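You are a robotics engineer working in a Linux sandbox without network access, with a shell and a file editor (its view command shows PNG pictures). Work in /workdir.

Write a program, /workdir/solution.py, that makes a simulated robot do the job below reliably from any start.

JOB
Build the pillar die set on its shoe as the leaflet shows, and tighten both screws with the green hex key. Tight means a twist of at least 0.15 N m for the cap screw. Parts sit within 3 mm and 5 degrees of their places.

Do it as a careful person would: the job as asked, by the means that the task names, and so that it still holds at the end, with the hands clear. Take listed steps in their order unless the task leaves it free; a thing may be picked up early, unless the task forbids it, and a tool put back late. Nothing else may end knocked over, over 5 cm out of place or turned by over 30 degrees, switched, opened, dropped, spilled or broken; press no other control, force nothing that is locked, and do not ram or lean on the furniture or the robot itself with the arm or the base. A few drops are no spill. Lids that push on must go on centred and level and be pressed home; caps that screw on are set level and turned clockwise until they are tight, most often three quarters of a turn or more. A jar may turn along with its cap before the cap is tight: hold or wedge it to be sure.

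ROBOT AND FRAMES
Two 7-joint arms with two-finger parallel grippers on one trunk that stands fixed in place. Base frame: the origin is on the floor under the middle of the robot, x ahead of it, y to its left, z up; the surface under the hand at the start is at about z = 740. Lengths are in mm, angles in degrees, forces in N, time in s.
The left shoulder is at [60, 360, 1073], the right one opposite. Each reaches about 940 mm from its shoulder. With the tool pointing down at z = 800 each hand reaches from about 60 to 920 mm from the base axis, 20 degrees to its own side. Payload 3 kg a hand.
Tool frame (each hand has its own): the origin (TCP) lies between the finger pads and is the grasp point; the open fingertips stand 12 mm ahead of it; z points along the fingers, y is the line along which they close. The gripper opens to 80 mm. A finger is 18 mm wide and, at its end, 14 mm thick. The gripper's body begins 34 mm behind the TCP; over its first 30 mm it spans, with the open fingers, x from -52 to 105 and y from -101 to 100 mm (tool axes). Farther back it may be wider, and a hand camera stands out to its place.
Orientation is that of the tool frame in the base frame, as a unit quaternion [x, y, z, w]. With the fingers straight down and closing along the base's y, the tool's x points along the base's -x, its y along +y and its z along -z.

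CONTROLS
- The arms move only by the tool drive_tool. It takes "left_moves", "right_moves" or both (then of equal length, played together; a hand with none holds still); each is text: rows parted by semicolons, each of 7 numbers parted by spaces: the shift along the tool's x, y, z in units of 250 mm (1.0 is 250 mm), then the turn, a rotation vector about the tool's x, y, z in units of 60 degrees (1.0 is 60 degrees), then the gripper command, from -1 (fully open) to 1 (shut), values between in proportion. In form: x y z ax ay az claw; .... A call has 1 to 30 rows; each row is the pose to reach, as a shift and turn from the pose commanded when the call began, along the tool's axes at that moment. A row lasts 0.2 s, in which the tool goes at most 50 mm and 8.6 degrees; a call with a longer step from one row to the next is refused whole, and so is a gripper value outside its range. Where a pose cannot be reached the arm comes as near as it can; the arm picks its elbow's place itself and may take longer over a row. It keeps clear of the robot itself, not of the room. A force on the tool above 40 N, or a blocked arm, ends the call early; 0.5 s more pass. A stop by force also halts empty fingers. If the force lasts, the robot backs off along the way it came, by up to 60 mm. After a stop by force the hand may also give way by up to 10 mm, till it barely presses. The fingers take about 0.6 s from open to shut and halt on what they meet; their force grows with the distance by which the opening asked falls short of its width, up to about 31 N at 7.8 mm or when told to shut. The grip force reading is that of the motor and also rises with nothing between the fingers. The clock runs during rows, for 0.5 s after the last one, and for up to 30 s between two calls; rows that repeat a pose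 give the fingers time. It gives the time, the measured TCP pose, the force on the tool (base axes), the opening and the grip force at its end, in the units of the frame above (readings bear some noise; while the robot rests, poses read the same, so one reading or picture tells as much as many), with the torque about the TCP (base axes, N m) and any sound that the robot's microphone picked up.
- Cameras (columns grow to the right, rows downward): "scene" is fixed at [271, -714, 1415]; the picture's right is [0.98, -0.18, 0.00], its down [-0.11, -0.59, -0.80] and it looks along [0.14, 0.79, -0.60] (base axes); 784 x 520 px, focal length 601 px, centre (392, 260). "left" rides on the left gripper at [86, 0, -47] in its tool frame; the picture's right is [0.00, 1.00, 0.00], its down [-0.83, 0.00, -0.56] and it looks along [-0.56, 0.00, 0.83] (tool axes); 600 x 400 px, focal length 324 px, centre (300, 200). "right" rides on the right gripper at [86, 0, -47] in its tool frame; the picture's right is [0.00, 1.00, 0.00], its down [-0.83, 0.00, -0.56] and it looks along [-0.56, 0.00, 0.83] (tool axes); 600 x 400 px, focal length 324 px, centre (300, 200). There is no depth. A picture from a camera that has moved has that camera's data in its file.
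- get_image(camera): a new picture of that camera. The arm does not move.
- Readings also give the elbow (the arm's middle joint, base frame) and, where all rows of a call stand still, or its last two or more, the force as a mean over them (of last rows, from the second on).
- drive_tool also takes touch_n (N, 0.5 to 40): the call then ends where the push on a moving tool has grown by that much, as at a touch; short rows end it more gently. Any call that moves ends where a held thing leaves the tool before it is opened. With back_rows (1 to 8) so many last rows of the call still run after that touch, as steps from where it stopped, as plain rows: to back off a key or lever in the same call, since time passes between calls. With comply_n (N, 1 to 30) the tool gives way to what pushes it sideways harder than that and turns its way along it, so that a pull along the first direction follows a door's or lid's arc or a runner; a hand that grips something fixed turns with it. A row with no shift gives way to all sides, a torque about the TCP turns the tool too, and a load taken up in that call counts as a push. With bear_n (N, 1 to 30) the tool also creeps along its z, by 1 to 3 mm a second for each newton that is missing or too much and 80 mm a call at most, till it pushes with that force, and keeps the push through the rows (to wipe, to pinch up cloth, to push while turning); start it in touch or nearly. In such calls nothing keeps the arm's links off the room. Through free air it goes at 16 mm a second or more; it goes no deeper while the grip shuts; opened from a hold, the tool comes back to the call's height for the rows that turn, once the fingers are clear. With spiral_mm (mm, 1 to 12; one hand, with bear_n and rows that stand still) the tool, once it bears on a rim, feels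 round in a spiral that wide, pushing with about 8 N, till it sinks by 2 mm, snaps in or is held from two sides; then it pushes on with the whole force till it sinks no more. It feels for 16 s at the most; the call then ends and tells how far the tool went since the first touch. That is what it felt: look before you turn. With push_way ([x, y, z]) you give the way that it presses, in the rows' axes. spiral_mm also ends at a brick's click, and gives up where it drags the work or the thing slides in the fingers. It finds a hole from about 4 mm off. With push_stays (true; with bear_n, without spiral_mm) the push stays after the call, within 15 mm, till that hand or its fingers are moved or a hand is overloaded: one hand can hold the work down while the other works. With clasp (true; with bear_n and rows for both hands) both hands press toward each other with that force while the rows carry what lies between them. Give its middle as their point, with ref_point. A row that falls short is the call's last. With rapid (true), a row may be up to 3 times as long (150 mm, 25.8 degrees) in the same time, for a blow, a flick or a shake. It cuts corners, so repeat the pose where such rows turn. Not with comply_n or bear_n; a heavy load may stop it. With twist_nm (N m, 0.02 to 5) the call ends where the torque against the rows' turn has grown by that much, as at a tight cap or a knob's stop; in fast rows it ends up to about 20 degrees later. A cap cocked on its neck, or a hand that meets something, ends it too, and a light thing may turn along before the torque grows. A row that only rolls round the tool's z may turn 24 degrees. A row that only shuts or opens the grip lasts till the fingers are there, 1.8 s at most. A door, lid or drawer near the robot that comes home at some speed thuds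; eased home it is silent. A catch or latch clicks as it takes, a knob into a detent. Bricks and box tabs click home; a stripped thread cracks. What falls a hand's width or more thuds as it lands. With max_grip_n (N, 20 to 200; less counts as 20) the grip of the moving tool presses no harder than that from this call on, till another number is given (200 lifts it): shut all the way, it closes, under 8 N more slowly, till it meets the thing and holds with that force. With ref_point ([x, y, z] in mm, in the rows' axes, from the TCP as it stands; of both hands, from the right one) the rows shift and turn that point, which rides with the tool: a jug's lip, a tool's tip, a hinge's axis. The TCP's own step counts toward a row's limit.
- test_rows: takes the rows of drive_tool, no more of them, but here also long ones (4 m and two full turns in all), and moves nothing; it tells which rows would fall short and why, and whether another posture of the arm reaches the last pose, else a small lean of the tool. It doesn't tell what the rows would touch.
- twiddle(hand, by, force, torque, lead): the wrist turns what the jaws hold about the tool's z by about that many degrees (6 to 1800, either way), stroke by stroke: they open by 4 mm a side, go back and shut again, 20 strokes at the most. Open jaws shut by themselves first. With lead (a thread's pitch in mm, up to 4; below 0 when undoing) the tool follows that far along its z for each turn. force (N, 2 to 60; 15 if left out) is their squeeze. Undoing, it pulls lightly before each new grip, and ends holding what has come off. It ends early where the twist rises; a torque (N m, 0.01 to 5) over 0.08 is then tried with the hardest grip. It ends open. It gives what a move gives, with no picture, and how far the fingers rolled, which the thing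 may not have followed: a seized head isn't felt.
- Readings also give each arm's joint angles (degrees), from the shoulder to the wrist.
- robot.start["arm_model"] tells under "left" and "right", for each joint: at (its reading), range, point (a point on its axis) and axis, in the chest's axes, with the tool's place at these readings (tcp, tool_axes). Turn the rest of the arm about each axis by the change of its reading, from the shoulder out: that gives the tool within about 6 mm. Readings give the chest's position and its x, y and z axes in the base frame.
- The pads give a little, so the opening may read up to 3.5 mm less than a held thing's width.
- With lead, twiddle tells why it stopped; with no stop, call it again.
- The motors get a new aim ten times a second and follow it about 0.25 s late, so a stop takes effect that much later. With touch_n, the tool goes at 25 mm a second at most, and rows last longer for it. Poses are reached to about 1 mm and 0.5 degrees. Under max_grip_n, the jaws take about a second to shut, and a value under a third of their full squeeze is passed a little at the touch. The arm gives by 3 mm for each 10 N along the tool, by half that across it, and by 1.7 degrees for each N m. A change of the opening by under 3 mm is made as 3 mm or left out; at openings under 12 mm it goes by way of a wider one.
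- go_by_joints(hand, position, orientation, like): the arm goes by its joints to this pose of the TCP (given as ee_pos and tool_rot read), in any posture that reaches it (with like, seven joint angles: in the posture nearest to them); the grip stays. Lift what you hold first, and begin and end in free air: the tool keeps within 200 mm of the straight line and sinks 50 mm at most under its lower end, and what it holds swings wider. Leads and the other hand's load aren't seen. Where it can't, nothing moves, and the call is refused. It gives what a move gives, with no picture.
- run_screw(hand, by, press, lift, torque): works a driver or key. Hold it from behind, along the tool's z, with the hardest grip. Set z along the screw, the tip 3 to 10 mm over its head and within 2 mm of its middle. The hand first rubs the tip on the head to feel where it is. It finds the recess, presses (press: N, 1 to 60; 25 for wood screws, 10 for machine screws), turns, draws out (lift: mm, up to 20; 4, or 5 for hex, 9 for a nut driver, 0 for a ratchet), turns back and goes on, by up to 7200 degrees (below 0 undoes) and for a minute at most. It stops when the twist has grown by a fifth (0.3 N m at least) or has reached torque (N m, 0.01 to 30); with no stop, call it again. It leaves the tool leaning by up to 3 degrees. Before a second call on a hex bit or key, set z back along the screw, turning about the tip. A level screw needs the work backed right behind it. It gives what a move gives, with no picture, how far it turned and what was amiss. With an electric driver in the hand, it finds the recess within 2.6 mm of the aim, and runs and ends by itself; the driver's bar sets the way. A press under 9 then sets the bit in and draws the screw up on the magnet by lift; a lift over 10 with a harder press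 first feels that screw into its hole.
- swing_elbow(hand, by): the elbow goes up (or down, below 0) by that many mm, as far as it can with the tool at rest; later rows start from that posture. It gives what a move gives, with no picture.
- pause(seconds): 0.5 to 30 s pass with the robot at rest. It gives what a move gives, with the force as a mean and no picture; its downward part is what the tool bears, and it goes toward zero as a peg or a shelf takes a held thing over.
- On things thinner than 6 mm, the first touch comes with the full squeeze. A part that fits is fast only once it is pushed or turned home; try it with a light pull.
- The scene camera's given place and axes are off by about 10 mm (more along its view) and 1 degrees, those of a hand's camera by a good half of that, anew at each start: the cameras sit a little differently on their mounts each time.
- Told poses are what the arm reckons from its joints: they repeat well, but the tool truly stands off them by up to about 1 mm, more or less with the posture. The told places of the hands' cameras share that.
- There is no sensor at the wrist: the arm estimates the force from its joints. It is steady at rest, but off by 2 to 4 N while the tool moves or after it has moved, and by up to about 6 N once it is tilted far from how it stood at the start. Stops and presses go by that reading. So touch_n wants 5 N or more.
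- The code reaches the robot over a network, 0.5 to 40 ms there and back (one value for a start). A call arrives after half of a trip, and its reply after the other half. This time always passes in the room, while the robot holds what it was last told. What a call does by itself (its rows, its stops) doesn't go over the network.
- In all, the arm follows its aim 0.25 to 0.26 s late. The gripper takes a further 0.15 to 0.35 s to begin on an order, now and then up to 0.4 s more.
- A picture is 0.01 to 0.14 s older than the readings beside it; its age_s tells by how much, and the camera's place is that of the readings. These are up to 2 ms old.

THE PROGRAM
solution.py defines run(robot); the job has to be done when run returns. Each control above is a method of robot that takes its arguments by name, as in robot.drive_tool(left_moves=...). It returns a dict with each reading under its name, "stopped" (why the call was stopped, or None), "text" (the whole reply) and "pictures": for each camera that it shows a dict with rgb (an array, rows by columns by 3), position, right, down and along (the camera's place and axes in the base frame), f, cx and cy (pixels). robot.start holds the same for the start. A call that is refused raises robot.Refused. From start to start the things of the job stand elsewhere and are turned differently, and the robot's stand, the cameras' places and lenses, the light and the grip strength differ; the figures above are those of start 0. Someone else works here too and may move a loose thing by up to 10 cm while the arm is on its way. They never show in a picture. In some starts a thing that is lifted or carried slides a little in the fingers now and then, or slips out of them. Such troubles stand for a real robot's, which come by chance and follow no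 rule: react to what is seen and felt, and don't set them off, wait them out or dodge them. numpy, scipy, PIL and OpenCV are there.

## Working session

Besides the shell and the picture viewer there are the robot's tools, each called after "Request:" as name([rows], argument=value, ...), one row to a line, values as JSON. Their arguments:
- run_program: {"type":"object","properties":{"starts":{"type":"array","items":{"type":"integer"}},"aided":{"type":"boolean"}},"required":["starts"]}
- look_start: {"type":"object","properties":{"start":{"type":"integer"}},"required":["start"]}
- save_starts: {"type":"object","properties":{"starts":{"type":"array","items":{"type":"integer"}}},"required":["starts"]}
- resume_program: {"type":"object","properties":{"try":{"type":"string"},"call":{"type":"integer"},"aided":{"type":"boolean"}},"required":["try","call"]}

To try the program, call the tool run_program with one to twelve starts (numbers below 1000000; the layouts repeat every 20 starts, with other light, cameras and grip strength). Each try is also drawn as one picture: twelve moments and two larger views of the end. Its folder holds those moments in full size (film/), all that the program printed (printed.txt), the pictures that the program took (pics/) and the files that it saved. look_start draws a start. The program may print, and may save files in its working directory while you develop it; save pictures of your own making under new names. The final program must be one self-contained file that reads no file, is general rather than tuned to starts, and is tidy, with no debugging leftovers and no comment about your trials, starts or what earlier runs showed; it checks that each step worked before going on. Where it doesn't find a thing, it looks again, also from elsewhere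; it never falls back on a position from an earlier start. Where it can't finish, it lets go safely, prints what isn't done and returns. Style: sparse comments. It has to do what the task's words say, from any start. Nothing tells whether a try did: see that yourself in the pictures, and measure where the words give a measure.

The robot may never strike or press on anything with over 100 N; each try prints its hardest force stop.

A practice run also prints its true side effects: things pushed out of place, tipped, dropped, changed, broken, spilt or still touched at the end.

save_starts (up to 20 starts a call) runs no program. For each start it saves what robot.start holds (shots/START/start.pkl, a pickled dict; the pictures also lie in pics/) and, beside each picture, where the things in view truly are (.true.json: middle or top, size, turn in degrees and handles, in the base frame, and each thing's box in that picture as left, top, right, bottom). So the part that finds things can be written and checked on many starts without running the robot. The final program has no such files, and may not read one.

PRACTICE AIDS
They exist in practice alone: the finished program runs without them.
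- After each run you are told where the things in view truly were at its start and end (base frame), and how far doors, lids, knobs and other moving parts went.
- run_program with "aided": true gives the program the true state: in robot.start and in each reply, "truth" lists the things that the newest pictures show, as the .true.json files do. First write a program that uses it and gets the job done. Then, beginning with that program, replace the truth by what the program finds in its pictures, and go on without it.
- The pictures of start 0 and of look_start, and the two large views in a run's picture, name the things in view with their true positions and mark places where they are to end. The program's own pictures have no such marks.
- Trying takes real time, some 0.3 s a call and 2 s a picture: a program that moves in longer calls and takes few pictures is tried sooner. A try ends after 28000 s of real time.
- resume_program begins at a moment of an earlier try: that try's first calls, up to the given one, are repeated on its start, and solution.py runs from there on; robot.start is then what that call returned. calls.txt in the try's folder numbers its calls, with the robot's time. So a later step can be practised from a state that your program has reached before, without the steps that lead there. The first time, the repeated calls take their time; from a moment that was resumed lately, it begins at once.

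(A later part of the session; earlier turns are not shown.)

```bash
cd /workdir/dev && cat src/50_job.py src/60_run.py
```

```text
# ---------------------------------------------------------------- taking, fitting and putting down

class Fitter:
    def __init__(self, cell, scene):
        self.cell, self.scene = cell, scene

    def hover(self, arm, T, reach):
        self.cell.travel(arm, T, arm.follow(reach.joints, T))

    def grasp(self, part, plan, wary):
        arm, scene, shape = plan.arm, self.scene, part.kind.shape
        arm.jaws(plan.pick.opening)
        self.hover(arm, shifted(plan.pick.tool, 50 * Z), plan.pick)
        views = [arm.view(self.cell.other(arm).gripper())]
        others = [(BOARD, np.eye(4))] + scene.things(part)
        T = fit(shape, plan.pick.part, views, stiffness([2, 2, 0.5], [1.5, 1.5, 4]), others, (7, 5, 4, 3, 2, 2))[0]
        note('sighted', part.kind.name, round(support(shape, T, views, others), 2), twist_between(plan.pick.part, T) * [1, 1, 1, 57.3, 57.3, 57.3], views[0].index)  # dev
        if wary and support(shape, T, views, others) < 0.3 or misfit(part.kind, T, plan.pick.part)[0] > 5:
            scene.forget(part)
            raise Trouble(f'the {part.kind.name} is not where it was')
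        if wary and scene.review(views, part):
            raise Trouble(f'something has moved near the {part.kind.name}')
        goal = T @ inv(plan.pick.part) @ plan.pick.tool
        goal = shifted(goal, (plan.pick.tool[2, 3] - goal[2, 3]) / 2 * Z)
        scene.forget(part)
        stopped = arm.move(shifted(goal, 30 * Z), 15) or arm.move(shifted(goal, 5 * Z), 5, touch_n=7) or arm.move(goal, 1.5, touch_n=6)
        if stopped and arm.tool[2, 3] > goal[2, 3] + 2.5:
            raise Trouble(f'something is in the way at the {part.kind.name}')
        if stopped:
            arm.move(shifted(goal, (arm.tool[2, 3] + 0.5 - goal[2, 3]) * Z))
        arm.jaws(0)
        part.in_hand = inv(arm.tool) @ T
        part.in_hand[1, 3] = inv(plan.grip.tool)[1, 3]
        note('gripped', part.kind.name, 'want', round(plan.grip.width, 1), 'got', arm.width, 'off', twist_between(goal, arm.tool)[:3])  # dev
        arm.load = part
        return -4.5 < arm.width - plan.grip.width < 2.5 and arm.width > 2

    def take(self, part, plan, wary):
        if not self.grasp(part, plan, wary) or plan.arm.shift(22 * Z, 6):
            self.let_go(plan.arm, plan.pick.opening, 0)
            self.scene.forget(part)
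            raise Trouble(f'the {part.kind.name} could not be lifted')

    def let_go(self, arm, opening, rise):
        part, arm.load = arm.load, None
        part.pose = arm.tool @ part.in_hand
        arm.jaws(max(opening, arm.width + 5))
        arm.rest()
        arm.shift(12 * Z, 4)
        arm.shift(rise * Z, 25)

    def watch(self, arm, points, earlier):
        """A view of the points from the other hand, from the side."""
        return self.cell.look(self.cell.other(arm), points, (205, 250, 310), earlier, self.scene.assembly() + arm.gripper(),
                              (-36, -24, -12, 0), partner=arm)

    def gauge(self, arm, views):
        """Measures how the part sits in the hand, and where its guides stand; gives the change in mm and degrees."""
        part, scene = arm.load, self.scene
        shape, around = part.kind.shape, scene.assembly()
        prior = stiffness([2, 0.8, 2], [1, 3, 1], arm.tool)

        def tried(x, z, roll):
            T = arm.tool @ shifted(turn(Y, roll), [x, 0, z]) @ part.in_hand
            T = fit(shape, T, views, prior, around, (8, 6, 4, 3, 2))[0]
            return support(shape, T, views, around), T

        best = tried(0, 0, 0)
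        note('   in hand', round(best[0], 2), twist_between(part.in_hand, inv(arm.tool) @ best[1]) * [1, 1, 1, 57.3, 57.3, 57.3])  # dev
        if best[0] < 0.55:
            others = [tried(*start) for start in itertools.product((-5, 0, 5), (-5, 0, 5, 10), (-24, -10, 0, 10, 24))]
            best = max([(best[0] + 0.07, best[1])] + others, key=first)
        T, = scene.refit(views, [(shape, best[1], prior)])
        note('   gauged', [round(support(shape, T, [v], around), 2) for v in views], twist_between(part.in_hand, inv(arm.tool) @ T) * [1, 1, 1, 57.3, 57.3, 57.3], [round(float(v.camera[:3, 2] @ arm.tool[:3, 1]), 2) for v in views], [int(v.project(T[:3, 3])[1]) for v in views])  # dev
        change = misfit(part.kind, part.in_hand, inv(arm.tool) @ T)
        part.in_hand = inv(arm.tool) @ T
        return change

    def insert(self, step, part, plan):
        arm, scene, cell = plan.arm, self.scene, self.cell
        watcher, release = cell.other(arm), plan.place.part[2, 3]
        spin = inv(way_in(scene, step, release)) @ plan.place.part

        def tool_at(z):
            return way_in(scene, step, z) @ spin @ inv(part.in_hand)

        def height():
            return (arm.tool @ part.in_hand)[2, 3]

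        def both_views():
            return [arm.view()] + [watcher.view(arm.gripper()) for _ in side]

        def measure(views):
            change, tool = self.gauge(arm, views), tool_at(release)
            if gap(tool, plan.place.tool)[1] > 8 and (angle(tool[:3, 2], -Z) > 64 or arm.follow(arm.joints, tool) is None):
                raise Trouble(f'the {step} has turned in the fingers')
            return change

        self.hover(arm, tool_at(step.entry + 20), plan.place)
        arm.bound_for = [plan.place.joints, arm.joints]
        own = [arm.view()]
        mouth = apply(way_in(scene, step, step.entry), part.kind.skin[part.kind.skin[:, 2] < part.kind.bottom + 12])
        side = self.watch(arm, np.vstack([mouth, mouth + 20 * Z])[::3], own)
        change = measure(own + side)
        for attempt in range(4):
            arm.move(tool_at(step.entry + 7), 10, touch_n=8)
            if attempt or max(change) > 2.5:
                measure(both_views())
            arm.move(tool_at(step.entry + 3), 4, touch_n=8)
            room = cell.relief.headroom(apply(tool_at(release), np.vstack([fingers_at(arm.width), HAND_SKIN])), 1)
            lowest = max(release + max(1.2 - room, 0), step.seat)
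            if arm.move(tool_at(lowest), 2.5, touch_n=7) and attempt and height() > lowest + 3:
                note('   stopped at', round(height(), 1))  # dev
                arm.feel_for_hole(9, 4)
                note('   spiralled', arm.said.splitlines()[-4:])  # dev
            note('lowered', step, 'to', round(height(), 1), 'aim', round(lowest, 1), 'F', arm.force, 'off', twist_between(tool_at(height()), arm.tool)[:2])  # dev
            if height() < min(lowest + 3, step.entry - 1) or attempt and height() < step.entry - 6:
                break
        else:
            raise Trouble(f'the {step} does not go in')
        self.let_go(arm, plan.place.opening, step.entry - step.seat + 15)
        views = both_views()
        arm.bound_for = []
        if not self.confirm(step, part, views):
            raise Trouble(f'the {step} is not on its seat')

    def confirm(self, step, part, views, least=0.38):
        """Tells whether the part has come to its seat; takes more views where these leave a doubt."""
        scene, shape, seat = self.scene, part.kind.shape, way_in(self.scene, step, step.seat)
        around, prior = scene.assembly() + [(BOARD, np.eye(4))], stiffness([0.8, 0.8, 2], 1.5)
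        part.last, part.pose = seat, None
        for enough in (0.5, least):
            if enough == least or not views:
                self.cell.relief = Relief([(BOARD, np.eye(4)), (shape, way_in(scene, step, step.entry))] + scene.things())
                views = views + scene.close_views(apply(seat, part.kind.top * Z), 190, 2)
            adjust(views, [], around, [(shape, seat)], (3, 2))
            starts = wobbles(part.kind, seat) + [way_in(scene, step, z) for z in np.arange(step.seat + 3, step.entry + 1, 3)]
            fits = [fit(shape, start, views, prior, around, (3, 3, 2))[0] for start in starts]
            tries = [(support(shape, T, views, around), T) for T in fits]
            merit, T = max(tries, key=lambda tried: tried[0] + 0.07 * is_seated(part.kind, tried[1], seat))
            note('confirm', step, round(merit, 2), T[:3, 3], 'lean', T[:2, 2] * 57.3, 'yaw', round(heading(T[:3, 0]), 1), 'profile', [(int(T[2, 3].round()), round(float(m), 2)) for m, T in tries[:5]])  # dev
            seated = merit > enough and is_seated(part.kind, T, seat)
            if seated and merit < CLEAR:
                seated = scene.search(views, part).find(part.kind, seat[:2, 3], (50, 50))[0] < SURE
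            if seated:
                part.pose, = scene.refit(views, [(shape, T, prior)])
                part.fitted, step.part = part is not scene.key, part
                break
        if not seated and merit > CLEAR:
            part.pose = T
        scene.update()
        return seated

    def set_down(self, part, plan):
        arm = plan.arm
        self.hover(arm, shifted(plan.place.part @ inv(part.in_hand), 30 * Z), plan.place)
        self.gauge(arm, [arm.view()])
        goal = plan.place.part @ inv(part.in_hand)
        goal = shifted(goal, Z * max(0.6 - apply(goal, fingers_at(plan.place.opening))[:, 2].min(), 0))
        if arm.move(shifted(goal, 4 * Z), 5, touch_n=7) or arm.move(goal, 1.5, touch_n=6):
            arm.shift(0.6 * Z)
        self.let_go(arm, plan.place.opening, 40)
        self.scene.forget(part)

    def push(self, part, arm, start, stroke):
        note('PUSH', part.kind.name, arm.side, start[:3, 3], stroke)  # dev
        arm.jaws(0)
        self.cell.travel(arm, shifted(start, 40 * Z))
        if not (arm.move(shifted(start, 15 * Z), 10) or arm.move(start, 2.5, touch_n=7)):
            arm.move(shifted(start, stroke), 4, touch_n=10)
            arm.move(shifted(arm.tool, -4 * unit(stroke)))
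            part.pose = shifted(part.pose, stroke)
        arm.shift(50 * Z, 15)
        arm.jaws(80)
        self.scene.forget(part)

    def move_past_key(self, step, part):
        """The far hand holds the hex key up out of the way while the near one moves the part to open ground."""
        scene, key, plan = self.scene, self.scene.key, None
        stands = alike(KEY, key.pose)
        hold = plan_move(self.cell, scene.relief(key), stands, grips(KEY), stands, np.zeros(len(stands)), 20,
                         spared=self.cell.nearer(part.pose[:3, 3]))
        if hold:
            note('HOLD KEY', show(hold))  # dev
            hold.place = hold.pick
            self.take(key, hold, False)
            try:
                self.cell.park(hold.arm)
                if plan := plan_setting_down(scene, step, part, HOPELESS):
                    note('PLAN past key', show(plan))  # dev
                    self.take(part, plan, False)
                    self.set_down(part, plan)
            finally:
                self.insert(HOLDER, key, hold)
        return plan is not None

    def free(self, step, part):
        """Gets a part out of a place where no grip has room."""
        key = self.scene.key
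        by_key = part is not key and key.pose is not None and gap(key.pose, part.pose)[0] < 150
        if push := plan_push(self.scene, part):
            self.push(part, *push)
        elif not (by_key and self.move_past_key(step, part)):
            raise Lost(f'there is no room to take the {part.kind.name}')

    def square_up(self, step):
        """Draws the screwed-up plates back to the middle, where the tightening has pushed them round."""
        scene, plate = self.scene, step.part
        home = shifted(scene.shoe, (plate.pose[2, 3] - scene.shoe[2, 3]) * Z)
        for _ in range(3):
            note('SQUARE', misfit(plate.kind, plate.pose, home), [(p.kind.name[-6:], p.pose[:3, 3]) for p in scene.parts if p.kind in (BUSH, TOP_PLATE, SCREW)])  # dev
            choice = [grip for grip in grips(plate.kind) if grip.width > 25 and not grip.aside]
            starts, was = alike(plate.kind, plate.pose), plate.pose
            plan = plan_move(self.cell, scene.relief(plate), starts, choice, starts, np.zeros(len(starts)), 14)
            if plan is None or max(misfit(plate.kind, was, home)) < 1.4:
                return
            try:
                gripped = self.grasp(plate, plan, False)
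                back = turn(Z, 90 - (heading(was[:3, 0]) - heading(home[:3, 0]) + 90) % 180)
                change = shifted(back, home[:3, 3] - apply(back, was[:3, 3]))
                if gripped:
                    plan.arm.move(change @ plan.arm.tool, 0.7, touch_n=12)
                    for part in scene.parts:
                        if part.fitted and part.kind in (TOP_PLATE, PUNCH, SCREW):
                            part.pose = change @ part.pose
                    was = change @ was
                self.let_go(plan.arm, plan.pick.opening, 40)
            except Trouble as trouble:
                note('TROUBLE', trouble)  # dev
                self.recover()
            plate.pose, plate.fitted = was, True
            scene.update()
            scene.refit(scene.close_views(was[:3, 3], 200, 2))

    def recover(self):
        """Brings both hands up into free air, empty."""
        for arm in self.cell.arms:
            arm.bound_for = []
            points = np.vstack([fingers_at(arm.width)] + ([apply(arm.load.in_hand, arm.load.kind.skin)] if arm.load else []))
            room = self.cell.relief.headroom(apply(arm.tool, points), 10)
            with contextlib.suppress(Trouble):
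                if room < 60:
                    arm.shift(min(60 - room, 120) * Z, 10)
        for arm in self.cell.arms:
            for _ in range(3):
                with contextlib.suppress(Trouble):
                    if arm.load and (plan := plan_getting_rid(self.scene, arm)):
                        self.set_down(arm.load, plan)
            if arm.load:
                raise Lost(f'there is no place to put the {arm.load.kind.name} down')

    def build(self, step):
        self.cell.mishaps = []
        for attempt in range(12):
            plan, lifted = None, False
            try:
                parts = self.scene.loose_ones(step.kind)
                choice = plan_step(self.scene, step, parts)
                if choice is None:
                    self.free(step, parts[attempt % len(parts)])
                    continue
                part, plan, fits = choice
                note('PLAN', step, part.pose[:3, 3], angle(part.pose[:3, 2], Z).round(), 'fit' if fits else 'SET DOWN', show(plan))  # dev
                self.take(part, plan, attempt < 3)
                lifted = True
                if fits:
                    return self.insert(step, part, plan)
                self.set_down(part, plan)
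            except Trouble as trouble:
                note('TROUBLE', trouble)  # dev
                fell = lifted and fits and part.pose is None and plan.arm.load is None and plan.arm.claw > 0.9
                if plan and not fell:
                    self.cell.mishaps.append((plan.arm, plan.place.tool if lifted else plan.pick.tool))
                self.recover()
                if fell and gap(part.last, way_in(self.scene, step, step.seat))[0] < 150 and self.confirm(step, part, [], 0.45):
                    return
                if len(self.cell.mishaps) > 6:
                    break
        raise Lost(f'the {step} would not go in')
# ---------------------------------------------------------------- the job

class Job:
    def __init__(self, robot):
        self.cell = Cell(robot)
        self.scene = Scene(self.cell)
        self.steps = leaflet_steps()
        self.fitter = Fitter(self.cell, self.scene)
        self.driver = Screwdriver(self.fitter)

    def carry_out(self):
        if not RESUME:  # dev
            self.scene.set_up()  # dev
        self.scene.set_up()  # final
        for step in self.steps:
            if step.part:  # dev
                continue  # dev
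            checkpoint(self, str(step))  # dev
            self.fitter.build(step)
        checkpoint(self, 'built')  # dev
        self.driver.tighten(*self.steps[-2:])
        checkpoint(self, 'tight')  # dev
        self.fitter.square_up(self.steps[-3])

    def undone(self):
        missing = [f'fitting the {step}' for step in self.steps if step.part is None]
        missing += [f'tightening the {step}' for step in self.steps if step.kind is SCREW and not step.tight]
        return missing + ['putting the hex key back'] * (self.scene.key.last is not None and not self.driver.key_is_home())


def run(robot):
    job = Job(robot)
    job = started(robot)  # dev
    setbacks = Trouble, Lost, robot.Refused
    try:
        job.carry_out()
    except setbacks as setback:
        note(_tb.format_exc())  # dev
        print(f'Stopped: {setback}.')
        with contextlib.suppress(*setbacks):
            job.fitter.recover()
    with contextlib.suppress(*setbacks):
        job.cell.withdraw()
    print('Not done: ' + ', '.join(job.undone()) + '.' if job.undone() else 'The die set is built and both screws are tight.')
```

```bash
cd /workdir/dev && cat src/20_view.py src/44_scene.py src/14_kinds.py
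```

```text
# ---------------------------------------------------------------- pictures and edge fitting

SLOPE_UNIT = 4096


def camera_pose(picture):
    R = Rotation.from_matrix(np.array([picture['right'], picture['down'], picture['along']]).T).as_matrix()
    return pose(picture['position'], R)


class View:
    """A picture, its camera's pose, and the posed shapes that stand in its way."""

    def __init__(self, picture, camera, screens=()):
        self.rgb = np.asarray(picture['rgb'], np.uint8)
        self.f, self.centre = picture['f'], np.array([picture['cx'], picture['cy']]) - 0.5
        self.size = np.array(self.rgb.shape[1::-1])
        self.camera, self.screens, self.maps = camera, list(screens), {}
        smooth = cv2.GaussianBlur(self.rgb.astype(np.float32), (0, 0), 0.6)
        level = cv2.GaussianBlur(self.rgb.mean(2), (0, 0), 5)[..., None] + 25
        self.slopes = [np.int16(np.round(SLOPE_UNIT * cv2.Sobel(smooth, cv2.CV_32F, *d) / (8 * level))) for d in ((1, 0), (0, 1))]

    @property
    def eye(self):
        return self.camera[:3, 3]

    def relocate(self):
        """Follows a new calibration of the arm that took the picture."""
        change = inv(self.arm.bench) @ self.told @ self.arm.lens @ inv(self.camera)
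        self.camera, self.screens = change @ self.camera, [(shape, change @ T) for shape, T in self.screens]

    def project(self, points):
        q = (points - self.eye) @ self.camera[:3, :3]
        depth = np.maximum(q[..., 2], 1e-3)
        return q[..., :2] / depth[..., None] * self.f + self.centre, depth

    def rays(self, uv):
        d = (np.asarray(uv, float) - self.centre) / self.f
        return np.concatenate([d, np.ones(d.shape[:-1] + (1,))], -1) @ self.camera[:3, :3].T

    def on_level(self, uv, z):
        rays = self.rays(uv)
        return self.eye + rays * ((z - self.eye[2]) / np.minimum(rays[..., 2:], -1e-3))

    def shows(self, points, others=(), margin=3):
        uv, depth = self.project(points)
        seen = (depth > 20) & ((uv > margin) & (uv < self.size - 1 - margin)).all(-1)
        middle = points.mean(0) if len(points) else self.eye
        spread = np.linalg.norm(points - middle, axis=1).max() if len(points) else 0
        sight = middle - self.eye
        for shape, T, grow in [(*s, 2.0) for s in self.screens] + [(*o, -0.4) for o in others]:
            along = np.clip((T[:3, 3] - self.eye) @ sight / max(sight @ sight, 1e-9), 0, 1)
            if np.linalg.norm(self.eye + along * sight - T[:3, 3]) < shape.radius + spread + 3:
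                back = inv(T)
                seen &= ~shape.hides(apply(back, self.eye), apply(back, points), grow)
        return seen

    def sample(self, image, uv):
        uv = np.asarray(uv, np.float32)
        flat = np.resize(uv, (uv.size // 2048 + 1, 1024, 2)) if uv.size else np.zeros((1, 1, 2), np.float32)
        values = np.float32(cv2.remap(image, flat, None, cv2.INTER_LINEAR, borderMode=cv2.BORDER_REPLICATE))
        return values.reshape(-1, *image.shape[2:])[:uv.size // 2].reshape(uv.shape[:-1] + image.shape[2:])

    def strength(self, uv, normal):
        """How strong an edge with that normal is at uv (points by offsets by 2)."""
        gx, gy = (self.sample(g, uv) / SLOPE_UNIT for g in self.slopes)
        nx, ny = normal[:, :1, None], normal[:, 1:, None]
        across, along = gx * nx + gy * ny, gy * nx - gx * ny
        return np.maximum(np.sqrt(dot(across, across)) - 0.5 * np.sqrt(dot(along, along)), 0)

    def trace(self, shape, T, others=()):
        """A posed shape's visible edges: points, pixels, pixel normals, pixels per mm along them, kinds."""
        P, tangent, outward, kind = shape.outline(apply(inv(T), self.eye))
        P = apply(T, P)
        seen = self.shows(P, others)
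        P, tangent, outward, kind = P[seen], tangent[seen] @ T[:3, :3].T, outward[seen] @ T[:3, :3].T, kind[seen]
        uv, depth = self.project(P)
        R = self.camera[:3, :3]
        J = (self.f * R.T[:2] - (uv - self.centre)[..., None] * R.T[2]) / depth[:, None, None]
        normal = unit(np.einsum('nij,nj->ni', J, tangent)[:, ::-1] * [1, -1])
        lever = np.einsum('ni,nij->nj', normal, J)
        sign = np.where(dot(lever, outward) < 0, -1, 1)[:, None]
        return P, uv, normal * sign, lever * sign, kind

    def match(self, shape, T, reach, others=()):
        """For each visible edge point its twist Jacobian, pixels to the picture's edge and weight; the most that these could sum to."""
        P, uv, normal, lever, kind = self.trace(shape, T, others)
        if len(P) < 4:
            return np.zeros((0, 6)), np.zeros(0), np.zeros(0), 0
        steps = np.arange(-np.ceil(reach) - 1, np.ceil(reach) + 2)
        s = self.strength(uv[:, None] + steps[:, None] * normal[:, None], normal)
        left, mid, right = s[:, :-2], s[:, 1:-1], s[:, 2:]
        worth = np.where((mid >= left) & (mid > right), mid / (mid + 0.1), 0) * np.exp(-(steps[1:-1] / reach) ** 2)
        best, each = worth.argmax(1), np.arange(len(P))
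        left, mid, right = left[each, best], mid[each, best], right[each, best]
        miss = steps[1:-1][best] + 0.5 * (right - left) / np.maximum(2 * mid - left - right, 1e-9)
        full = np.where(kind == 1, 0.4, 1)
        weight = np.where(worth[each, best] > 0, np.clip((mid - 0.012) / 0.06, 0, 1), 0) * full
        return np.c_[lever, cross(P - T[:3, 3], lever)], np.where(weight > 0, miss, 0), weight, full.sum()


def stiffness(mm, degrees, axes=np.eye(4)):
    R = block_diag(axes[:3, :3], axes[:3, :3])
    return R * np.r_[np.broadcast_to(mm, 3), np.radians(np.broadcast_to(degrees, 3))] ** -2.0 @ R.T


def fit(shape, T, views, prior, others=(), reaches=(5, 4, 3, 2, 2, 2), home=None):
    """Moves T onto the views' edges, held to home by the prior. Gives the pose and what the views tell of it."""
    home = T if home is None else home
    for reach in reaches:
        matches = [v.match(shape, T, reach, others) for v in views]
        step = np.zeros(6)
        for _ in range(3):
            H, g = np.zeros((6, 6)), np.zeros(6)
            for J, miss, weight, _ in matches:
                w = weight / (1 + ((miss - J @ step) / (0.3 * reach)) ** 2)
                H, g = H + J.T @ (J * w[:, None]), g + J.T @ (w * miss)
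            step = np.linalg.solve(H + prior, g - prior @ twist_between(home, T))
        T = nudged(T, step)
    return T, H


def adjust(views, free, fixed, others=(), reaches=(5, 4, 3, 2, 2, 2)):
    """Fits the free bodies (shape, pose, prior) and the views' cameras together, held by the fixed bodies."""
    homes = [T for _, T, _ in free] + [v.camera for v in views]
    prior = block_diag(*[K for _, _, K in free], *[stiffness(0.8, 0.2)] * len(views))
    poses = list(homes)
    for reach in reaches:
        bodies, rows = [(shape, T) for (shape, _, _), T in zip(free, poses)] + fixed, []
        for (k, view), (i, (shape, T)) in itertools.product(enumerate(views, len(free)), enumerate(bodies)):
            J, miss, weight, _ = view.match(shape, T, reach, [*bodies[:i], *bodies[i + 1:], *others])
            whole = np.zeros((len(J), len(homes), 6))
            whole[:, k] = -np.c_[J[:, :3], J[:, 3:] + cross(T[:3, 3] - view.eye, J[:, :3])]
            if i < len(free):
                whole[:, i] = J
            rows.append((whole.reshape(len(J), len(prior)), miss, weight))
        J, miss, weight = (np.concatenate(column) for column in zip(*rows))
        pull, step = prior @ np.ravel([twist_between(a, b) for a, b in zip(homes, poses)]), np.zeros(len(prior))
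        for _ in range(3):
            w = weight / (1 + ((miss - J @ step) / (0.3 * reach)) ** 2)
            step = np.linalg.solve(J.T @ (J * w[:, None]) + prior, J.T @ (w * miss) - pull)
        poses = [nudged(T, twist) for T, twist in zip(poses, step.reshape(-1, 6))]
        for view, T in zip(views, poses[len(free):]):
            view.camera = T
    note('   adjust cams', [(v.index, twist_between(a, v.camera) * [1, 1, 1, 57.3, 57.3, 57.3]) for v, a in zip(views, homes[len(free):])])  # dev
    return poses[:len(free)]


def slide(shape, T, view, reach, others=()):
    """T shifted across the view, by up to reach pixels, to where its edges fit best."""
    P, uv, normal, _, _ = view.trace(shape, T, others)
    if len(P) < 4:
        return T
    some = slice(None, None, 1 + len(P) // 250)
    grid = np.linspace(-reach, reach, 2 * int(reach / 1.5) + 1)
    shifts = np.stack(np.meshgrid(grid, grid), -1).reshape(-1, 2)
    s = view.strength(uv[some, None] + shifts, normal[some])
    du, dv = shifts[(s / (s + 0.06)).mean(0).argmax()]
    return shifted(T, view.camera[:3, :3] @ [du, dv, 0] * view.project(P.mean(0))[1] / view.f)


def support(shape, T, views, others=()):
    """The share of a posed shape's edges that the views show."""
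    matches = [v.match(shape, T, 2, others) for v in views]
    return sum(weight @ np.exp(-miss ** 2) for _, miss, weight, _ in matches) / (sum(m[3] for m in matches) + 10)
# ---------------------------------------------------------------- what is known of the table

RACKS = Shape(*BOARD.solids[1:], step=4)
RACK_SEATS = {DOWEL: [pose([RACK_X, y, 23.5]) for y in (143, 177)], PILLAR: [pose([RACK_X, y, 57]) for y in (217, 262)],
              KEY: [shifted(turn(Z, 90), [RACK_X, KEY_Y, 66])]}


def leaflet_in(search):
    """The leaflet's pose, by the white edge on which it stands."""
    x, y = np.mgrid[100:460:4, -520:521:4]
    total, count = search.mean('white', np.stack([x, y, 0 * x + TABLE], -1), search.views)
    white, guesses = (total / (count + 0.3)).astype(np.float32), []
    u, v = np.mgrid[-160:161:4, -240:241:4]
    for yaw in range(-36, 37, 2):
        behind, along, _ = apply(turn(Z, -yaw), np.stack([u, v, 0 * u], -1)).transpose(2, 0, 1)
        edge = np.sign(behind) * (np.abs(behind) < 20) * (np.abs(along) < 210)
        response = cv2.filter2D(white, -1, (2 * edge / np.abs(edge).sum()).astype(np.float32), borderType=cv2.BORDER_CONSTANT) * (x > 140)
        guesses.append((response.max(), shifted(turn(Z, yaw), [x.flat[response.argmax()] - 6, y.flat[response.argmax()], TABLE])))
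    contrast, foot = max(guesses, key=first)
    note('leaflet', contrast, foot[:3, 3], heading(foot[:3, 0]))  # dev
    return [(LEAFLET, foot @ turn(Y, 30))] if contrast > 0.25 else []


class Scene:
    """Keeps track of the parts, and looks for those whose place isn't known."""

    def __init__(self, cell):
        self.cell = cell
        self.shoe = pose([*SHOE_AT, 0])
        self.leaflet = []
        self.parts = [Part(kind) for kind in (KEY, PILLAR, PILLAR, DOWEL, DOWEL, TOP_PLATE, SPRING, SPRING, BRIDGE, BUSH, BUSH,
                                              SHANK_PLATE, DIE_PLATE, PUNCH, SCREW, SCREW, BUTTON)]
        self.key = self.parts[0]

    def assembly(self, without=None):
        return [(SHOE, self.shoe)] + [(p.kind.shape, p.pose) for p in self.parts if p.fitted and p is not without]

    def loose(self, without=None):
        return [(p.kind.shape, p.pose) for p in self.parts if p.pose is not None and not p.fitted and p is not without]

    def things(self, without=None):
        return [(RACKS, np.eye(4)), (NEST, np.eye(4))] + self.leaflet + self.assembly(without) + self.loose(without)

    def guides(self, step):
        return [p for p in self.parts if p.fitted and p.kind is step.guide and (not p.kind.round or p.pose[1, 3] * step.y >= 0)]

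    def relief(self, without=None):
        return Relief([(BOARD, np.eye(4))] + self.things(without))

    def update(self):
        self.cell.relief = self.relief()

    def refit(self, views, newcomers=(), sinking=None):
        """Fits the assembly's parts and some new bodies (shape, pose, prior) to the views; gives the new bodies' poses."""
        fitted = [p for p in self.parts if p.fitted]
        free = [(p.kind.shape, p.pose, stiffness([0.5, 0.5, 0.6 if p is sinking else 0.1], 1 if p.kind.round else 0.5))
                for p in fitted]
        fixed = [(SHOE, self.shoe), (BOARD, np.eye(4))]
        poses = adjust(views, [*newcomers, *free], fixed, [(NEST, np.eye(4))] + self.loose(), (4, 3, 2, 2, 2))
        note('   refit', [(p.kind.name[-6:], round(gap(p.pose, T)[0], 1), round(gap(p.pose, T)[1], 1)) for p, T in zip(fitted, poses[len(newcomers):]) if max(gap(p.pose, T)) > 0.7])  # dev
        sketch(views, [(b[0], T) for b, T in zip([*newcomers, *free], poses)] + fixed)  # dev
        for part, T in zip(fitted, poses[len(newcomers):]):
            part.pose = T
        return poses[:len(newcomers)]

    def forget(self, part):
        part.last, part.pose = part.pose, None
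        part.fitted = part.sought = part.missed = False
        self.update()

    def search(self, views, part):
        return Search(views, self.things(part), self.relief(part))

    def survey(self, arm, calibrating=False):
        """Pictures of the arm's half of the table."""
        self.cell.park(self.cell.other(arm))
        views = []
        for distance in (290, 350, 420):
            for pitch in (32, 0, 8, -8, 16) if calibrating else (16,):
                views += self.cell.look(arm, np.array([[-10.0, 0, 10]]), [distance], views, pitches=(pitch,))
            if not calibrating or calibrate(arm, views):
                break
        else:
            raise Lost(f'the {arm.side} camera could not be calibrated')
        outer = []
        for x, y in ((-100, 140), (70, 150), (60, 280), (-100, 280)):
            outer += self.cell.look(arm, np.array([[x, y * arm.sign, 10.0]]), [310], outer)
        if calibrating:
            calibrate(arm, views + outer)
            balance(arm, views + outer)
        return views + outer

    def set_up(self):
        overview = find_board(self.cell)
        views = self.survey(self.cell.arms[0], True) + self.survey(self.cell.arms[1], True)
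        overview.relocate()
        self.leaflet = leaflet_in(Search(views + [overview], self.things(), None))
        self.shoe = fit(SHOE, self.shoe, views, stiffness([2, 2, 0.01], [0.01, 0.01, 1]), [(NEST, np.eye(4))], (3, 2, 2))[0]
        for part in self.parts:
            merit, T = self.spot(part, views)
            part.pose = T if merit > LIKELY else None
        self.update()

    def spot(self, part, views, middle=(0, 0), reach=(270, 420), hint=None):
        """Looks for a loose part in the views, first where it should be; gives the merit and the pose of the best find."""
        search = self.search(views, part)
        taken = [p.pose for p in self.parts if p is not part and p.pose is not None]
        for seat in RACK_SEATS.get(part.kind, ()):
            if all(gap(seat, T)[0] > 8 for T in taken) and (np.abs(seat[:2, 3] - middle) <= reach).all():
                merit, T = search.seated(part.kind, seat)
                if merit > LIKELY:
                    note('racked', part.kind.name, round(merit, 2), T[:3, 3], angle(T[:3, 2], Z).round(1))  # dev
                    return merit, T
        merit, T = search.find(part.kind, middle, reach, [] if hint is None else [hint])
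        note('spot', part.kind.name, round(merit, 2), None if T is None else (T[:3, 3], angle(T[:3, 2], Z).round(1)), [v.index for v in views])  # dev
        return merit, T

    def close_views(self, point, distance, count):
        arm = self.cell.nearer(point)
        points, views = point + 12 * np.vstack([np.eye(3), -np.eye(3)[:2]]), []
        for _ in range(count):
            views += self.cell.look(arm, points, [distance], views, self.things())
        return views

    def rounds(self, last):
        """Ever wider looks for a part that was last seen there: the views, the middle of their ground and its reach."""
        views, near = [], np.zeros(2) if last is None else last[:2, 3]
        if last is not None:
            views = self.close_views(np.r_[near, 10], 300, 3)
            yield views, near, (180, 180)
        for arm in sorted(self.cell.arms, key=lambda arm: -arm.sign * near[1]):
            views = views + self.survey(arm)
            yield views, (0, 0), (270, 420)
        for x, y in ((-120, 430), (100, 430), (-120, -430), (100, -430), (190, 0), (-170, 0), (0, 580), (0, -580)):
            yield self.close_views(np.array([x, y, 0.0]), 330, 2), (x, y), (200, 200)

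    def hunt(self, part):
        """Looks for a part till it is sure of it. One that was only missed in a view counts as still there if it is nowhere else."""
        part.sought, best = True, (LIKELY, None)
        for views, middle, reach in self.rounds(part.last):
            self.review(views)
            merit, T = self.spot(part, views, middle, reach, part.last)
            if DOUBTFUL < merit < SURE:
                merit, T = self.spot(part, self.close_views(T[:3, 3], 210, 3), T[:2, 3], (24, 24), T)
            best = max(best, (merit, T), key=first)
            if merit > CLEAR:
                break
        part.missed &= best[1] is None
        part.pose = part.last if part.missed else best[1]
        self.update()

    def review(self, views, without=None):
        """Forgets the loose parts that the views should show and don't; tells whether there were any."""
        gone = [p for p in self.parts if p.pose is not None and not (p.fitted or p.missed or p is without)
                and Search(views, self.things(p), None).absent(p.kind, p.pose)]
        for part in gone:
            note('absent', part.kind.name, part.pose[:3, 3], [v.index for v in views])  # dev
            self.forget(part)
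            part.missed = True
        return bool(gone)

    def loose_ones(self, kind):
        """The unfitted parts of a kind, after a look for all parts whose places aren't known."""
        while lost := [p for p in self.parts if p.pose is None and not p.sought]:
            self.hunt(lost[0])
        spare = [p for p in self.parts if p.kind is kind and not p.fitted]
        if all(p.pose is None for p in spare):
            self.hunt(spare[0])
        if all(p.pose is None for p in spare):
            raise Lost(f'the {kind.name} was not found')
        return [p for p in spare if p.pose is not None]
# ---------------------------------------------------------------- the parts

class Kind:
    """A sort of part, centred on its origin with z up as it is fitted. Plates are long along y."""

    def __init__(self, name, colour, *solids, reversible=False):
        self.name, self.colour, self.reversible = name, colour, reversible
        self.shape = Shape(*solids, step=1.5 if max(s.half.max() for s in solids) < 30 else 2.5)
        self.round = all(s.round for s in solids)
        self.skin = skin(self.shape, 7)
        self.bottom, self.top = self.shape.corners[:, 2].min(), self.shape.corners[:, 2].max()
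        low, high = self.shape.corners.min(0), self.shape.corners.max(0)
        points = np.random.default_rng(0).uniform(low, high, (6000, 3))
        inside = np.array([s.distance(points) for s in solids])
        self.weight_at = points[inside.min(0) < 0].mean(0) * Z
        for row, s in zip(inside, solids):
            for x, y, r in s.holes:
                row[np.hypot(points[:, 0] - x, points[:, 1] - y) < r] = 1
        apart, chosen = np.where(inside.min(0) < -1, np.inf, 0), []
        for _ in range(48):
            chosen.append(apart.argmax())
            apart = np.minimum(apart, np.linalg.norm(points - points[chosen[-1]], axis=1))
        self.flesh = points[chosen]
        self.flesh_colours = np.array([solids[i].colour or colour for i in inside.argmin(0)[chosen]])
        self.rests = self.resting_turns()

    def resting_turns(self):
        faces, downs = ConvexHull(self.shape.corners).equations, []
        for face in faces:
            foot = self.weight_at - (face[:3] @ self.weight_at + face[3]) * face[:3]
            x, y, z = np.abs(face[:3]) * [1, 1, -1 if self.reversible or face[2] < 0 else 1]
            down = np.array([np.hypot(x, y), 0, z] if self.round else [x, y, z])
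            if (faces[:, :3] @ foot + faces[:, 3]).max() < 1e-6 and all(angle(down, d) > 8 for d in downs):
                downs.append(down)
        return [swing(down, -Z) for down in sorted(downs, key=lambda d: d[2])]

    def steady(self, rest):
        """Whether the part is worth putting down so: not on its head, and not on a slender end."""
        return rest[2, 2] > -0.3 and not (self.round and rest[2, 2] > 0.9 and self.shape.solids[-1].half[0] < 9)

    def symmetries(self, step=15):
        spins = [turn(Z, a) for a in range(0, 360, step if self.round else 180)]
        return np.array(spins + [turn(Y, 180) @ S for S in spins if self.reversible])

    def tidy(self, T):
        """The same placement, with a reversible part's z upward and a round part's y level."""
        T = T @ turn(Y, 180) if self.reversible and T[2, 2] < 0 else T
        if self.round:
            T = shifted(turn(Z, heading(T[:3, 2])) @ turn(Y, angle(T[:3, 2], Z)), T[:3, 3])
        return T


DOWEL = Kind('dowel', 'steel', rod(9.8, -22.5, 22.5), reversible=True)
PILLAR = Kind('guide pillar', 'steel', rod(15.8, -56, 56, bevel=1.5), reversible=True)
DIE_PLATE = Kind('die plate', 'black', block(51.4, 77.4, -6, 6, holes=((0, 0, 12), *pair(DOWEL_Y, 6))), reversible=True)
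BUTTON = Kind('die button', 'steel', rod(21.3, -10, 10, bore=12.2, sink=0.6), reversible=True)
BRIDGE = Kind('stripper bridge', 'yellow', block(28, 76, 2.2, 9, holes=((0, 0, 6.3), *pair(DOWEL_Y, 5.2)), sink=0.8),
              *[rod(19.5, -9, 2.2, at=(0, y), bore=10.4, sink=0.8) for y in (-DOWEL_Y, DOWEL_Y)])
SPRING = Kind('spring', 'red', rod(29.7, -25, 25, bore=16.9, bevel=1.7, sink=1.4), reversible=True)
BUSH = Kind('guide bush', 'bronze', rod(30.2, -15, -10, bore=16.9, sink=0.8), rod(23.4, -10, 15, bore=16.9, bevel=1.8, sink=0.8))
TOP_PLATE = Kind('blue top plate', 'blue', block(51.7, 167.7, -7, 7, holes=((0, 0, 6.6), *pair(DOWEL_Y, 4.35), *pair(PILLAR_Y, 12.9))),
                 reversible=True)
PUNCH = Kind('punch', 'gold', rod(17.5, 14, 22.5, 'steel'), rod(11.5, -22.5, 14))
SHANK_PLATE = Kind('shank plate', 'black', block(29.5, 75.6, -19, -5, holes=pair(DOWEL_Y, 4.9)), rod(19.8, -5, 19, 'steel', bevel=2))
SCREW = Kind('cap screw', 'black', rod(12.7, 6, 14, bore=6.8), rod(7.2, -14, 6, bevel=1.9))
KEY = Kind('hex key', 'green', block(15.5, 71, 34.3, 50.5, bevel=3.8), rod(13.8, 21, 34.3), rod(6.4, -50.5, 21, 'black', bevel=0.3))


@dataclass(eq=False)
class Part:
    kind: Kind
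    pose: np.ndarray = None
    fitted: bool = False
    in_hand: np.ndarray = None
    last: np.ndarray = None
    sought: bool = False
    missed: bool = False
```

```bash
cd /workdir/dev && sed -n '/c123 PLAN/,/c139/p' ../runs/019_start108/log.txt | cut -c1-260; cat hooks.py; cat src/12_bench.py
```

```text
 269.9 c123 PLAN die plate [-126.14  224.02    6.1 ] 0.0 fit  1.5 l g0.7 w52 pick 1.3  -0/ -70 o66 place 0.3   0/ -90 [-25   0  28] t0
 271.9 c124 left t 183.2 at [-22.03 -26.66  78.76] F [-0.5 -1.5  1.2] w 65.6 q [ 30.  26.  13. 120.   9.  49.  35.] 
 272.0 c124 travel left [-126.14  224.02   65.1 ] level 105.0 105.0 spacing 54.0 [  63.   21.  -48.  146. -139.  -25.   89.]
 272.8 c125 left t 184.1 at [-21.97 -26.93 105.36] F [-2.9  -1.2   1.09] w 65.6 q [ 29.  23.  13. 120.   9.  52.  35.] 
 276.7 c126 left t 188.5 at [-126.31  224.28  104.7 ] F [-0.4 -1.2  1.7] w 65.6 q [  78.   18.  -62.  146. -147.  -30.   98.] 
 277.8 c127 left t 189.6 at [-126.16  223.59   65.5 ] F [-1.8 -0.5  1.9] w 65.6 q [  65.   22.  -51.  146. -136.  -26.   86.] 
 279.1 c128 left t 190.6 at [-126.06  223.69   65.5 ] F [-1.7 -0.5  1.9] w 65.6 q [  65.   22.  -51.  146. -136.  -26.   86.] 
 279.7 c129 picture 31 left
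 279.7 c129 sighted die plate 0.73 [-0.22  0.26  0.99 -0.49 -0.12  0.07] 31
 280.9 c130 left t 191.8 at [-126.23  224.64   45.9 ] F [-0.2  -2.5   0.99] w 65.6 q [  58.   23.  -44.  148. -131.  -22.   79.] 
 282.6 c131 left t 193.7 at [-126.49  224.21   20.9 ] F [-0.9 -0.9  2.1] w 65.6 q [  49.   25.  -36.  148. -124.  -18.   71.] 
 283.9 c132 left t 195.2 at [-126.08  223.83   15.4 ] F [-3.01 -0.91  3.99] w 65.6 q [  46.   26.  -34.  148. -123.  -17.   70.] 
 288.6 c133 left t 196.8 at [-125.98  223.72   15.7 ] F [-1.6  0.3  1.9] w 51.8 q [  47.   26.  -34.  148. -123.  -18.   70.] 
 288.6 c133 gripped die plate want 52 got 51.8 off [ 0.39 -0.63  0.1 ]
 292.0 c134 left t 198.3 at [-126.42  224.07   37.4 ] F [-0.7  -0.09 -2.1 ] w 51.8 q [  56.   24.  -42.  148. -128.  -22.   76.] 
 292.2 c134 NO WAY left [  55.6   24.5  -42.2  147.6 -128.1  -21.6   76.3] [-25.82  -0.25  87.6 ] [ 25.07  18.16  17.18 135.16 -10.96  28.14 -39.19] 2
 292.2 c134 travel right [ -54.76 -569.73  328.17] level 153.0 328.0 spacing 333.0 [-26. -27.  -5. 145.  -2.  62. -28.]
 296.3 c135 right t 201.7 at [ -54.86 -569.93  328.07] F [ 0.7 -0.4  0. ] w 80.0 q [-26. -28.  -4. 145.  -2.  62. -29.] 
 296.5 c135 NO WAY left [  55.6   24.5  -42.2  147.6 -128.1  -21.6   76.3] [-25.82  -0.25  87.6 ] [ 25.07  18.16  17.18 135.16 -10.96  28.14 -39.19] 1
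 298.8 c136 left t 203.0 at [-126.26  224.68  140.3 ] F [-1.2   0.11 -2.3 ] w 51.8 q [  81.   10.  -61.  143. -163.  -33.  116.] 
 300.1 c137 left t 203.7 at [-124.86  227.87  142.31] F [-1.1  -0.99 -2.  ] w 51.8 q [  82.    9.  -63.  144. -164.  -33.  117.] 
 300.1 c137 travel left [-25.82  -0.25  87.6 ] level 142.0 88.0 spacing 337.0 [ 25.  18.  17. 135. -11.  28. -39.]
 301.5 c138 NO WAY left [  82.     8.9  -63.   143.6 -164.4  -32.8  116.9] [-25.82  -0.25  87.6 ] [ 25.07  18.16  17.18 135.16 -10.96  28.14 -39.19] 0
 301.5 c138 TROUBLE the left arm has no way there
 301.7 c138 travel left [-87.39 193.39  46.6 ] level 142.0 80.0 spacing 381.0 [  4.   8.  18. 164. -16.   8.  68.]
 303.1 c139 NO WAY left [  82.     8.9  -63.   143.6 -164.4  -32.8  116.9] [-87.39 193.39  46.6 ] [  4.15   8.48  18.27 164.19 -15.89   8.02  68.05] 2
import pickle as _pickle, time as _time, traceback as _tb, base64 as _b64, zlib as _zlib
np.set_printoptions(precision=2, suppress=True, linewidth=300, legacy='1.25')
_LOG = None
_VIEWS = []
_T0 = _time.time()
_CALLS = [0]
def note(*a):
    global _LOG
    if OFFLINE:
        if VERBOSE: print(*a)
        return
    if _LOG is None: _LOG = open('log.txt', 'a', buffering=1)
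    print('%6.1f c%d' % (_time.time() - _T0, _CALLS[0]), *a, file=_LOG)
def keep(view, picture):
    view.index = len(_VIEWS); _VIEWS.append(0)
    note('picture', view.index, view.arm.side)
    if not OFFLINE:
        with open('views.pkl', 'ab') as f:
            _pickle.dump(dict(index=view.index, side=view.arm.side, picture={**picture, 'rgb': cv2.imencode('.png', np.asarray(picture['rgb'], 'u1'))[1]}, told=view.told, bench=view.arm.bench, lens=view.arm.lens, gain=view.arm.gain, width=view.arm.width, screens=[T for _, T in view.screens]), f)
def _shapes():
    return {**{k.name: k.shape for k in SITES}, 'shoe': SHOE, 'board': BOARD, 'racks': RACKS, 'nest': NEST, 'leaflet': LEAFLET}
def sketch(views, bodies):
    if OFFLINE: return
    names = {id(s): n for n, s in _shapes().items()}
    with open('sketch.pkl', 'ab') as f:
        _pickle.dump(([(v.index, v.camera) for v in views], [(names[id(s)], T) for s, T in bodies]), f)
def dump(name, obj):
    if not OFFLINE: _pickle.dump(obj, open(name, 'wb'))
def show(pl):
    if pl is None: return 'none'
    t=lambda T:'%3.0f/%4.0f'%(angle(T[:3,2],-Z)*np.sign(T[2,0]+1e-6),heading(-T[:3,0]))
    return '%4.1f %s g%.1f w%2.0f pick %.1f %s o%2.0f place %.1f %s %s t%.0f'%(pl.cost,pl.arm.side[0],pl.grip.cost,pl.grip.width,pl.pick.cost,t(pl.pick.tool),pl.pick.opening,pl.place.cost,t(pl.place.tool),pl.place.part[:3,3].round().astype(int),angle(pl.place.part[:3,2],Z))
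class _Counted:
    def __init__(s, robot, start=None):
        s._r = robot; s.Refused = robot.Refused; s.start = start or robot.start
    def __getattr__(s, n):
        f = getattr(s._r, n)
        def call(**k):
            _CALLS[0] += 1
            if not OFFLINE and _time.time() - _T0 > LIMIT: note('ABORT'); raise SystemError('real time limit')
            return f(**k)
        return call
def _plain(o): return {k: v for k, v in vars(o).items() if k not in ('robot', 'linkage', 'kind', 'load', 'guide', 'part', 'cell', 'scene', 'steps', 'parts', 'leaflet', 'fitter', 'driver', 'key')}
def checkpoint(job, label=''):
    if OFFLINE: return
    start = dict(job.cell.robot.start); start['pictures'] = {k: {**p, 'rgb': None} for k, p in start['pictures'].items()}
    P = job.scene.parts
    st = dict(start=start, calls=_CALLS[0], views=len(_VIEWS), arms=[_plain(a) for a in job.cell.arms], parts=[_plain(p) for p in P], scene=_plain(job.scene), job=_plain(job),
              leaflet=[T for _, T in job.scene.leaflet], steps=[P.index(s.part) if s.part else None for s in job.steps], tight=[s.tight for s in job.steps], socket=[s.socket for s in job.steps])
    dump('state_%04d.pkl' % _CALLS[0], st); note('CHECKPOINT', _CALLS[0], label)
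def restored(robot, st):
    job = Job(_Counted(robot, st['start'])); _CALLS[0] = st['calls']; _VIEWS.extend([0] * st['views'])
    for o, d in [*zip(job.cell.arms, st['arms']), *zip(job.scene.parts, st['parts']), (job.scene, st['scene']), (job, st['job'])]: vars(o).update(d)
    for p in job.scene.parts:
        if p.last is not None and p.last.ndim == 1: p.last = pose(p.last)
    job.scene.leaflet = [(LEAFLET, T) for T in st['leaflet']]
    for s, k in zip(job.steps, st['steps']): s.part = None if k is None else job.scene.parts[k]
    for s, k in zip(job.steps, st.get('tight', ())): s.tight = k
    for s, k in zip(job.steps, st.get('socket', ())): s.socket = k
    job.scene.update()
    return job
OFFLINE = False
VERBOSE = False
RESUME = None
UPTO = 99
LIMIT = 5400
def started(robot):
    return restored(robot, _pickle.loads(_zlib.decompress(_b64.b64decode(RESUME)))) if RESUME else Job(_Counted(robot))
# ---------------------------------------------------------------- the bench and the gripper

# The bench frame lies in the middle of the board's top, x toward the racks.
TABLE, TABLE_HEIGHT = -12.0, 740.0
BOARD_HALF = np.array([130.0, 290.0])
SHOE_AT, SHOE_TOP = (-25.0, 0.0), 22.0
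RACK_X, RACK_TOP = 102.0, 14.0
DOWEL_Y, PILLAR_Y, KEY_Y = 27.0, 64.0, -262.0


def pair(distance, radius):
    return (0, distance, radius), (0, -distance, radius)


BOARD = Shape(block(*2 * BOARD_HALF, TABLE, 0),
              block(30.5, 152, 0, RACK_TOP, at=(RACK_X, 205)),
              block(30.5, 168, 0, RACK_TOP, at=(RACK_X, -195),
                    holes=((RACK_X, -125, 6.1), (RACK_X, -167, 3.6), (RACK_X, -205, 3.6))),
              block(24, 24, RACK_TOP, 34.3, at=(RACK_X, KEY_Y)), step=4)
SHOE = Shape(block(91.6, 172, 0, SHOE_TOP, holes=((0, 0, 7.3), *pair(DOWEL_Y, 5.8), *pair(PILLAR_Y, 8.9))))
NEST = Shape(block(112, 116, 0, 9, at=SHOE_AT), block(64, 192, 0, 9, at=SHOE_AT))
LANDMARK = Shape(*BOARD.solids, block(91.6, 172, 0, SHOE_TOP, at=SHOE_AT,
                                      holes=[(x + SHOE_AT[0], y, r) for x, y, r in SHOE.solids[0].holes]), step=4)
LEAFLET = Shape(block(6, 450, 8, 335, at=(3, 0)), step=100)

FINGER = Shape(block(18, 14, -8, 12, at=(0, 7)), block(20, 19, -16, -8, at=(0, 11.5)), block(21, 22, -34, -16, at=(0, 17)))
HAND = Shape(block(42, 203, -70, -34), block(62, 208, -112, -70), block(32, 32, -77, -45, at=(-36, 0)),
             block(60, 16, -108, -62, at=(50, 0)), block(26, 28, -85, -51, at=(87, 0)), block(13, 28, -80, -60, at=(106.5, 0)),
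             rod(90, -280, -107))


def finger_poses(width):
    return pose([0, width / 2, 0]), shifted(turn(Z, 180), [0, -width / 2, 0])
```

```bash
cd /workdir/dev && sed -n '130,146p' ../runs/019_start108/calls.txt | cut -c1-420; ls ../runs/019_start108; sed -n '/c139/,/c150/p' ../runs/019_start108/log.txt | cut -c1-220
```

```text
130 191.8 s drive_tool
131 193.7 s drive_tool
132 195.2 s drive_tool
133 196.8 s drive_tool
134 198.3 s drive_tool
135 201.7 s go_by_joints
136 203.0 s drive_tool
137 203.7 s drive_tool
138 204.7 s drive_tool
139 205.3 s drive_tool
140 206.3 s drive_tool
141 207.1 s drive_tool
142 208.0 s drive_tool
143 208.7 s drive_tool
144 209.7 s drive_tool
145 210.4 s drive_tool
146 211.3 s drive_tool
calls.txt
film
film.png
log.txt
pics
printed.txt
sketch.pkl
solution.py
state_0059.pkl
state_0092.pkl
state_0123.pkl
views.pkl
 303.1 c139 NO WAY left [  82.     8.9  -63.   143.6 -164.4  -32.8  116.9] [-87.39 193.39  46.6 ] [  4.15   8.48  18.27 164.19 -15.89   8.02  68.05] 2
 303.1 c139 travel left [-87.39 193.39  46.6 ] level 142.0 80.0 spacing 381.0 [  4.   8.  18. 164. -16.   8.  68.]
 304.0 c140 NO WAY left [  82.     8.9  -63.   143.6 -164.4  -32.8  116.9] [-87.39 193.39  46.6 ] [  4.15   8.48  18.27 164.19 -15.89   8.02  68.05] 1
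 305.1 c141 left t 204.7 at [-124.57  227.77  144.61] F [-1.5  -1.39 -2.91] w 51.8 q [  86.    8.  -67.  144. -164.  -32.  117.] 
 306.4 c142 left t 205.3 at [-123.46  229.97  144.82] F [-1.1  -2.19 -2.61] w 51.8 q [  86.    8.  -67.  144. -164.  -33.  117.] 
 306.4 c142 travel left [-87.39 193.39  46.6 ] level 145.0 80.0 spacing 383.0 [  4.   8.  18. 164. -16.   8.  68.]
 307.7 c143 NO WAY left [  85.6    8.5  -67.1  143.9 -164.4  -32.6  117.2] [-87.39 193.39  46.6 ] [  4.15   8.48  18.27 164.19 -15.89   8.02  68.05] 0
 307.9 c143 travel left [-87.28 195.03  46.6 ] level 145.0 80.0 spacing 386.0 [  3.   8.  19. 164. -16.   8.  38.]
 309.5 c144 NO WAY left [  85.6    8.5  -67.1  143.9 -164.4  -32.6  117.2] [-87.28 195.03  46.6 ] [  3.46   8.43  18.68 164.2  -15.99   8.24  37.87] 2
 309.5 c144 travel left [-87.28 195.03  46.6 ] level 145.0 80.0 spacing 386.0 [  3.   8.  19. 164. -16.   8.  38.]
 310.7 c145 NO WAY left [  85.6    8.5  -67.1  143.9 -164.4  -32.6  117.2] [-87.28 195.03  46.6 ] [  3.46   8.43  18.68 164.2  -15.99   8.24  37.87] 1
 311.9 c146 left t 206.3 at [-123.57  229.86  146.22] F [-2.2  -1.09 -2.91] w 51.8 q [  87.    8.  -68.  144. -164.  -33.  117.] 
 313.0 c147 left t 207.1 at [-121.97  232.26  147.23] F [-1.7  -0.49 -3.4 ] w 51.8 q [  86.    8.  -69.  144. -164.  -33.  117.] 
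 313.0 c147 travel left [-87.28 195.03  46.6 ] level 147.0 80.0 spacing 388.0 [  3.   8.  19. 164. -16.   8.  38.]
 313.8 c148 NO WAY left [  86.2    8.   -68.6  144.  -164.1  -32.8  116.6] [-87.28 195.03  46.6 ] [  3.46   8.43  18.68 164.2  -15.99   8.24  37.87] 0
 314.0 c148 travel left [-87.28 197.03  46.6 ] level 147.0 80.0 spacing 389.0 [  3.   8.  19. 164. -16.   8.  38.]
 315.7 c149 NO WAY left [  86.2    8.   -68.6  144.  -164.1  -32.8  116.6] [-87.28 197.03  46.6 ] [  2.85   8.37  18.91 164.35 -16.22   8.18  37.73] 2
 315.7 c149 travel left [-87.28 197.03  46.6 ] level 147.0 80.0 spacing 389.0 [  3.   8.  19. 164. -16.   8.  38.]
 316.9 c150 NO WAY left [  86.2    8.   -68.6  144.  -164.1  -32.8  116.6] [-87.28 197.03  46.6 ] [  2.85   8.37  18.91 164.35 -16.22   8.18  37.73] 1
```

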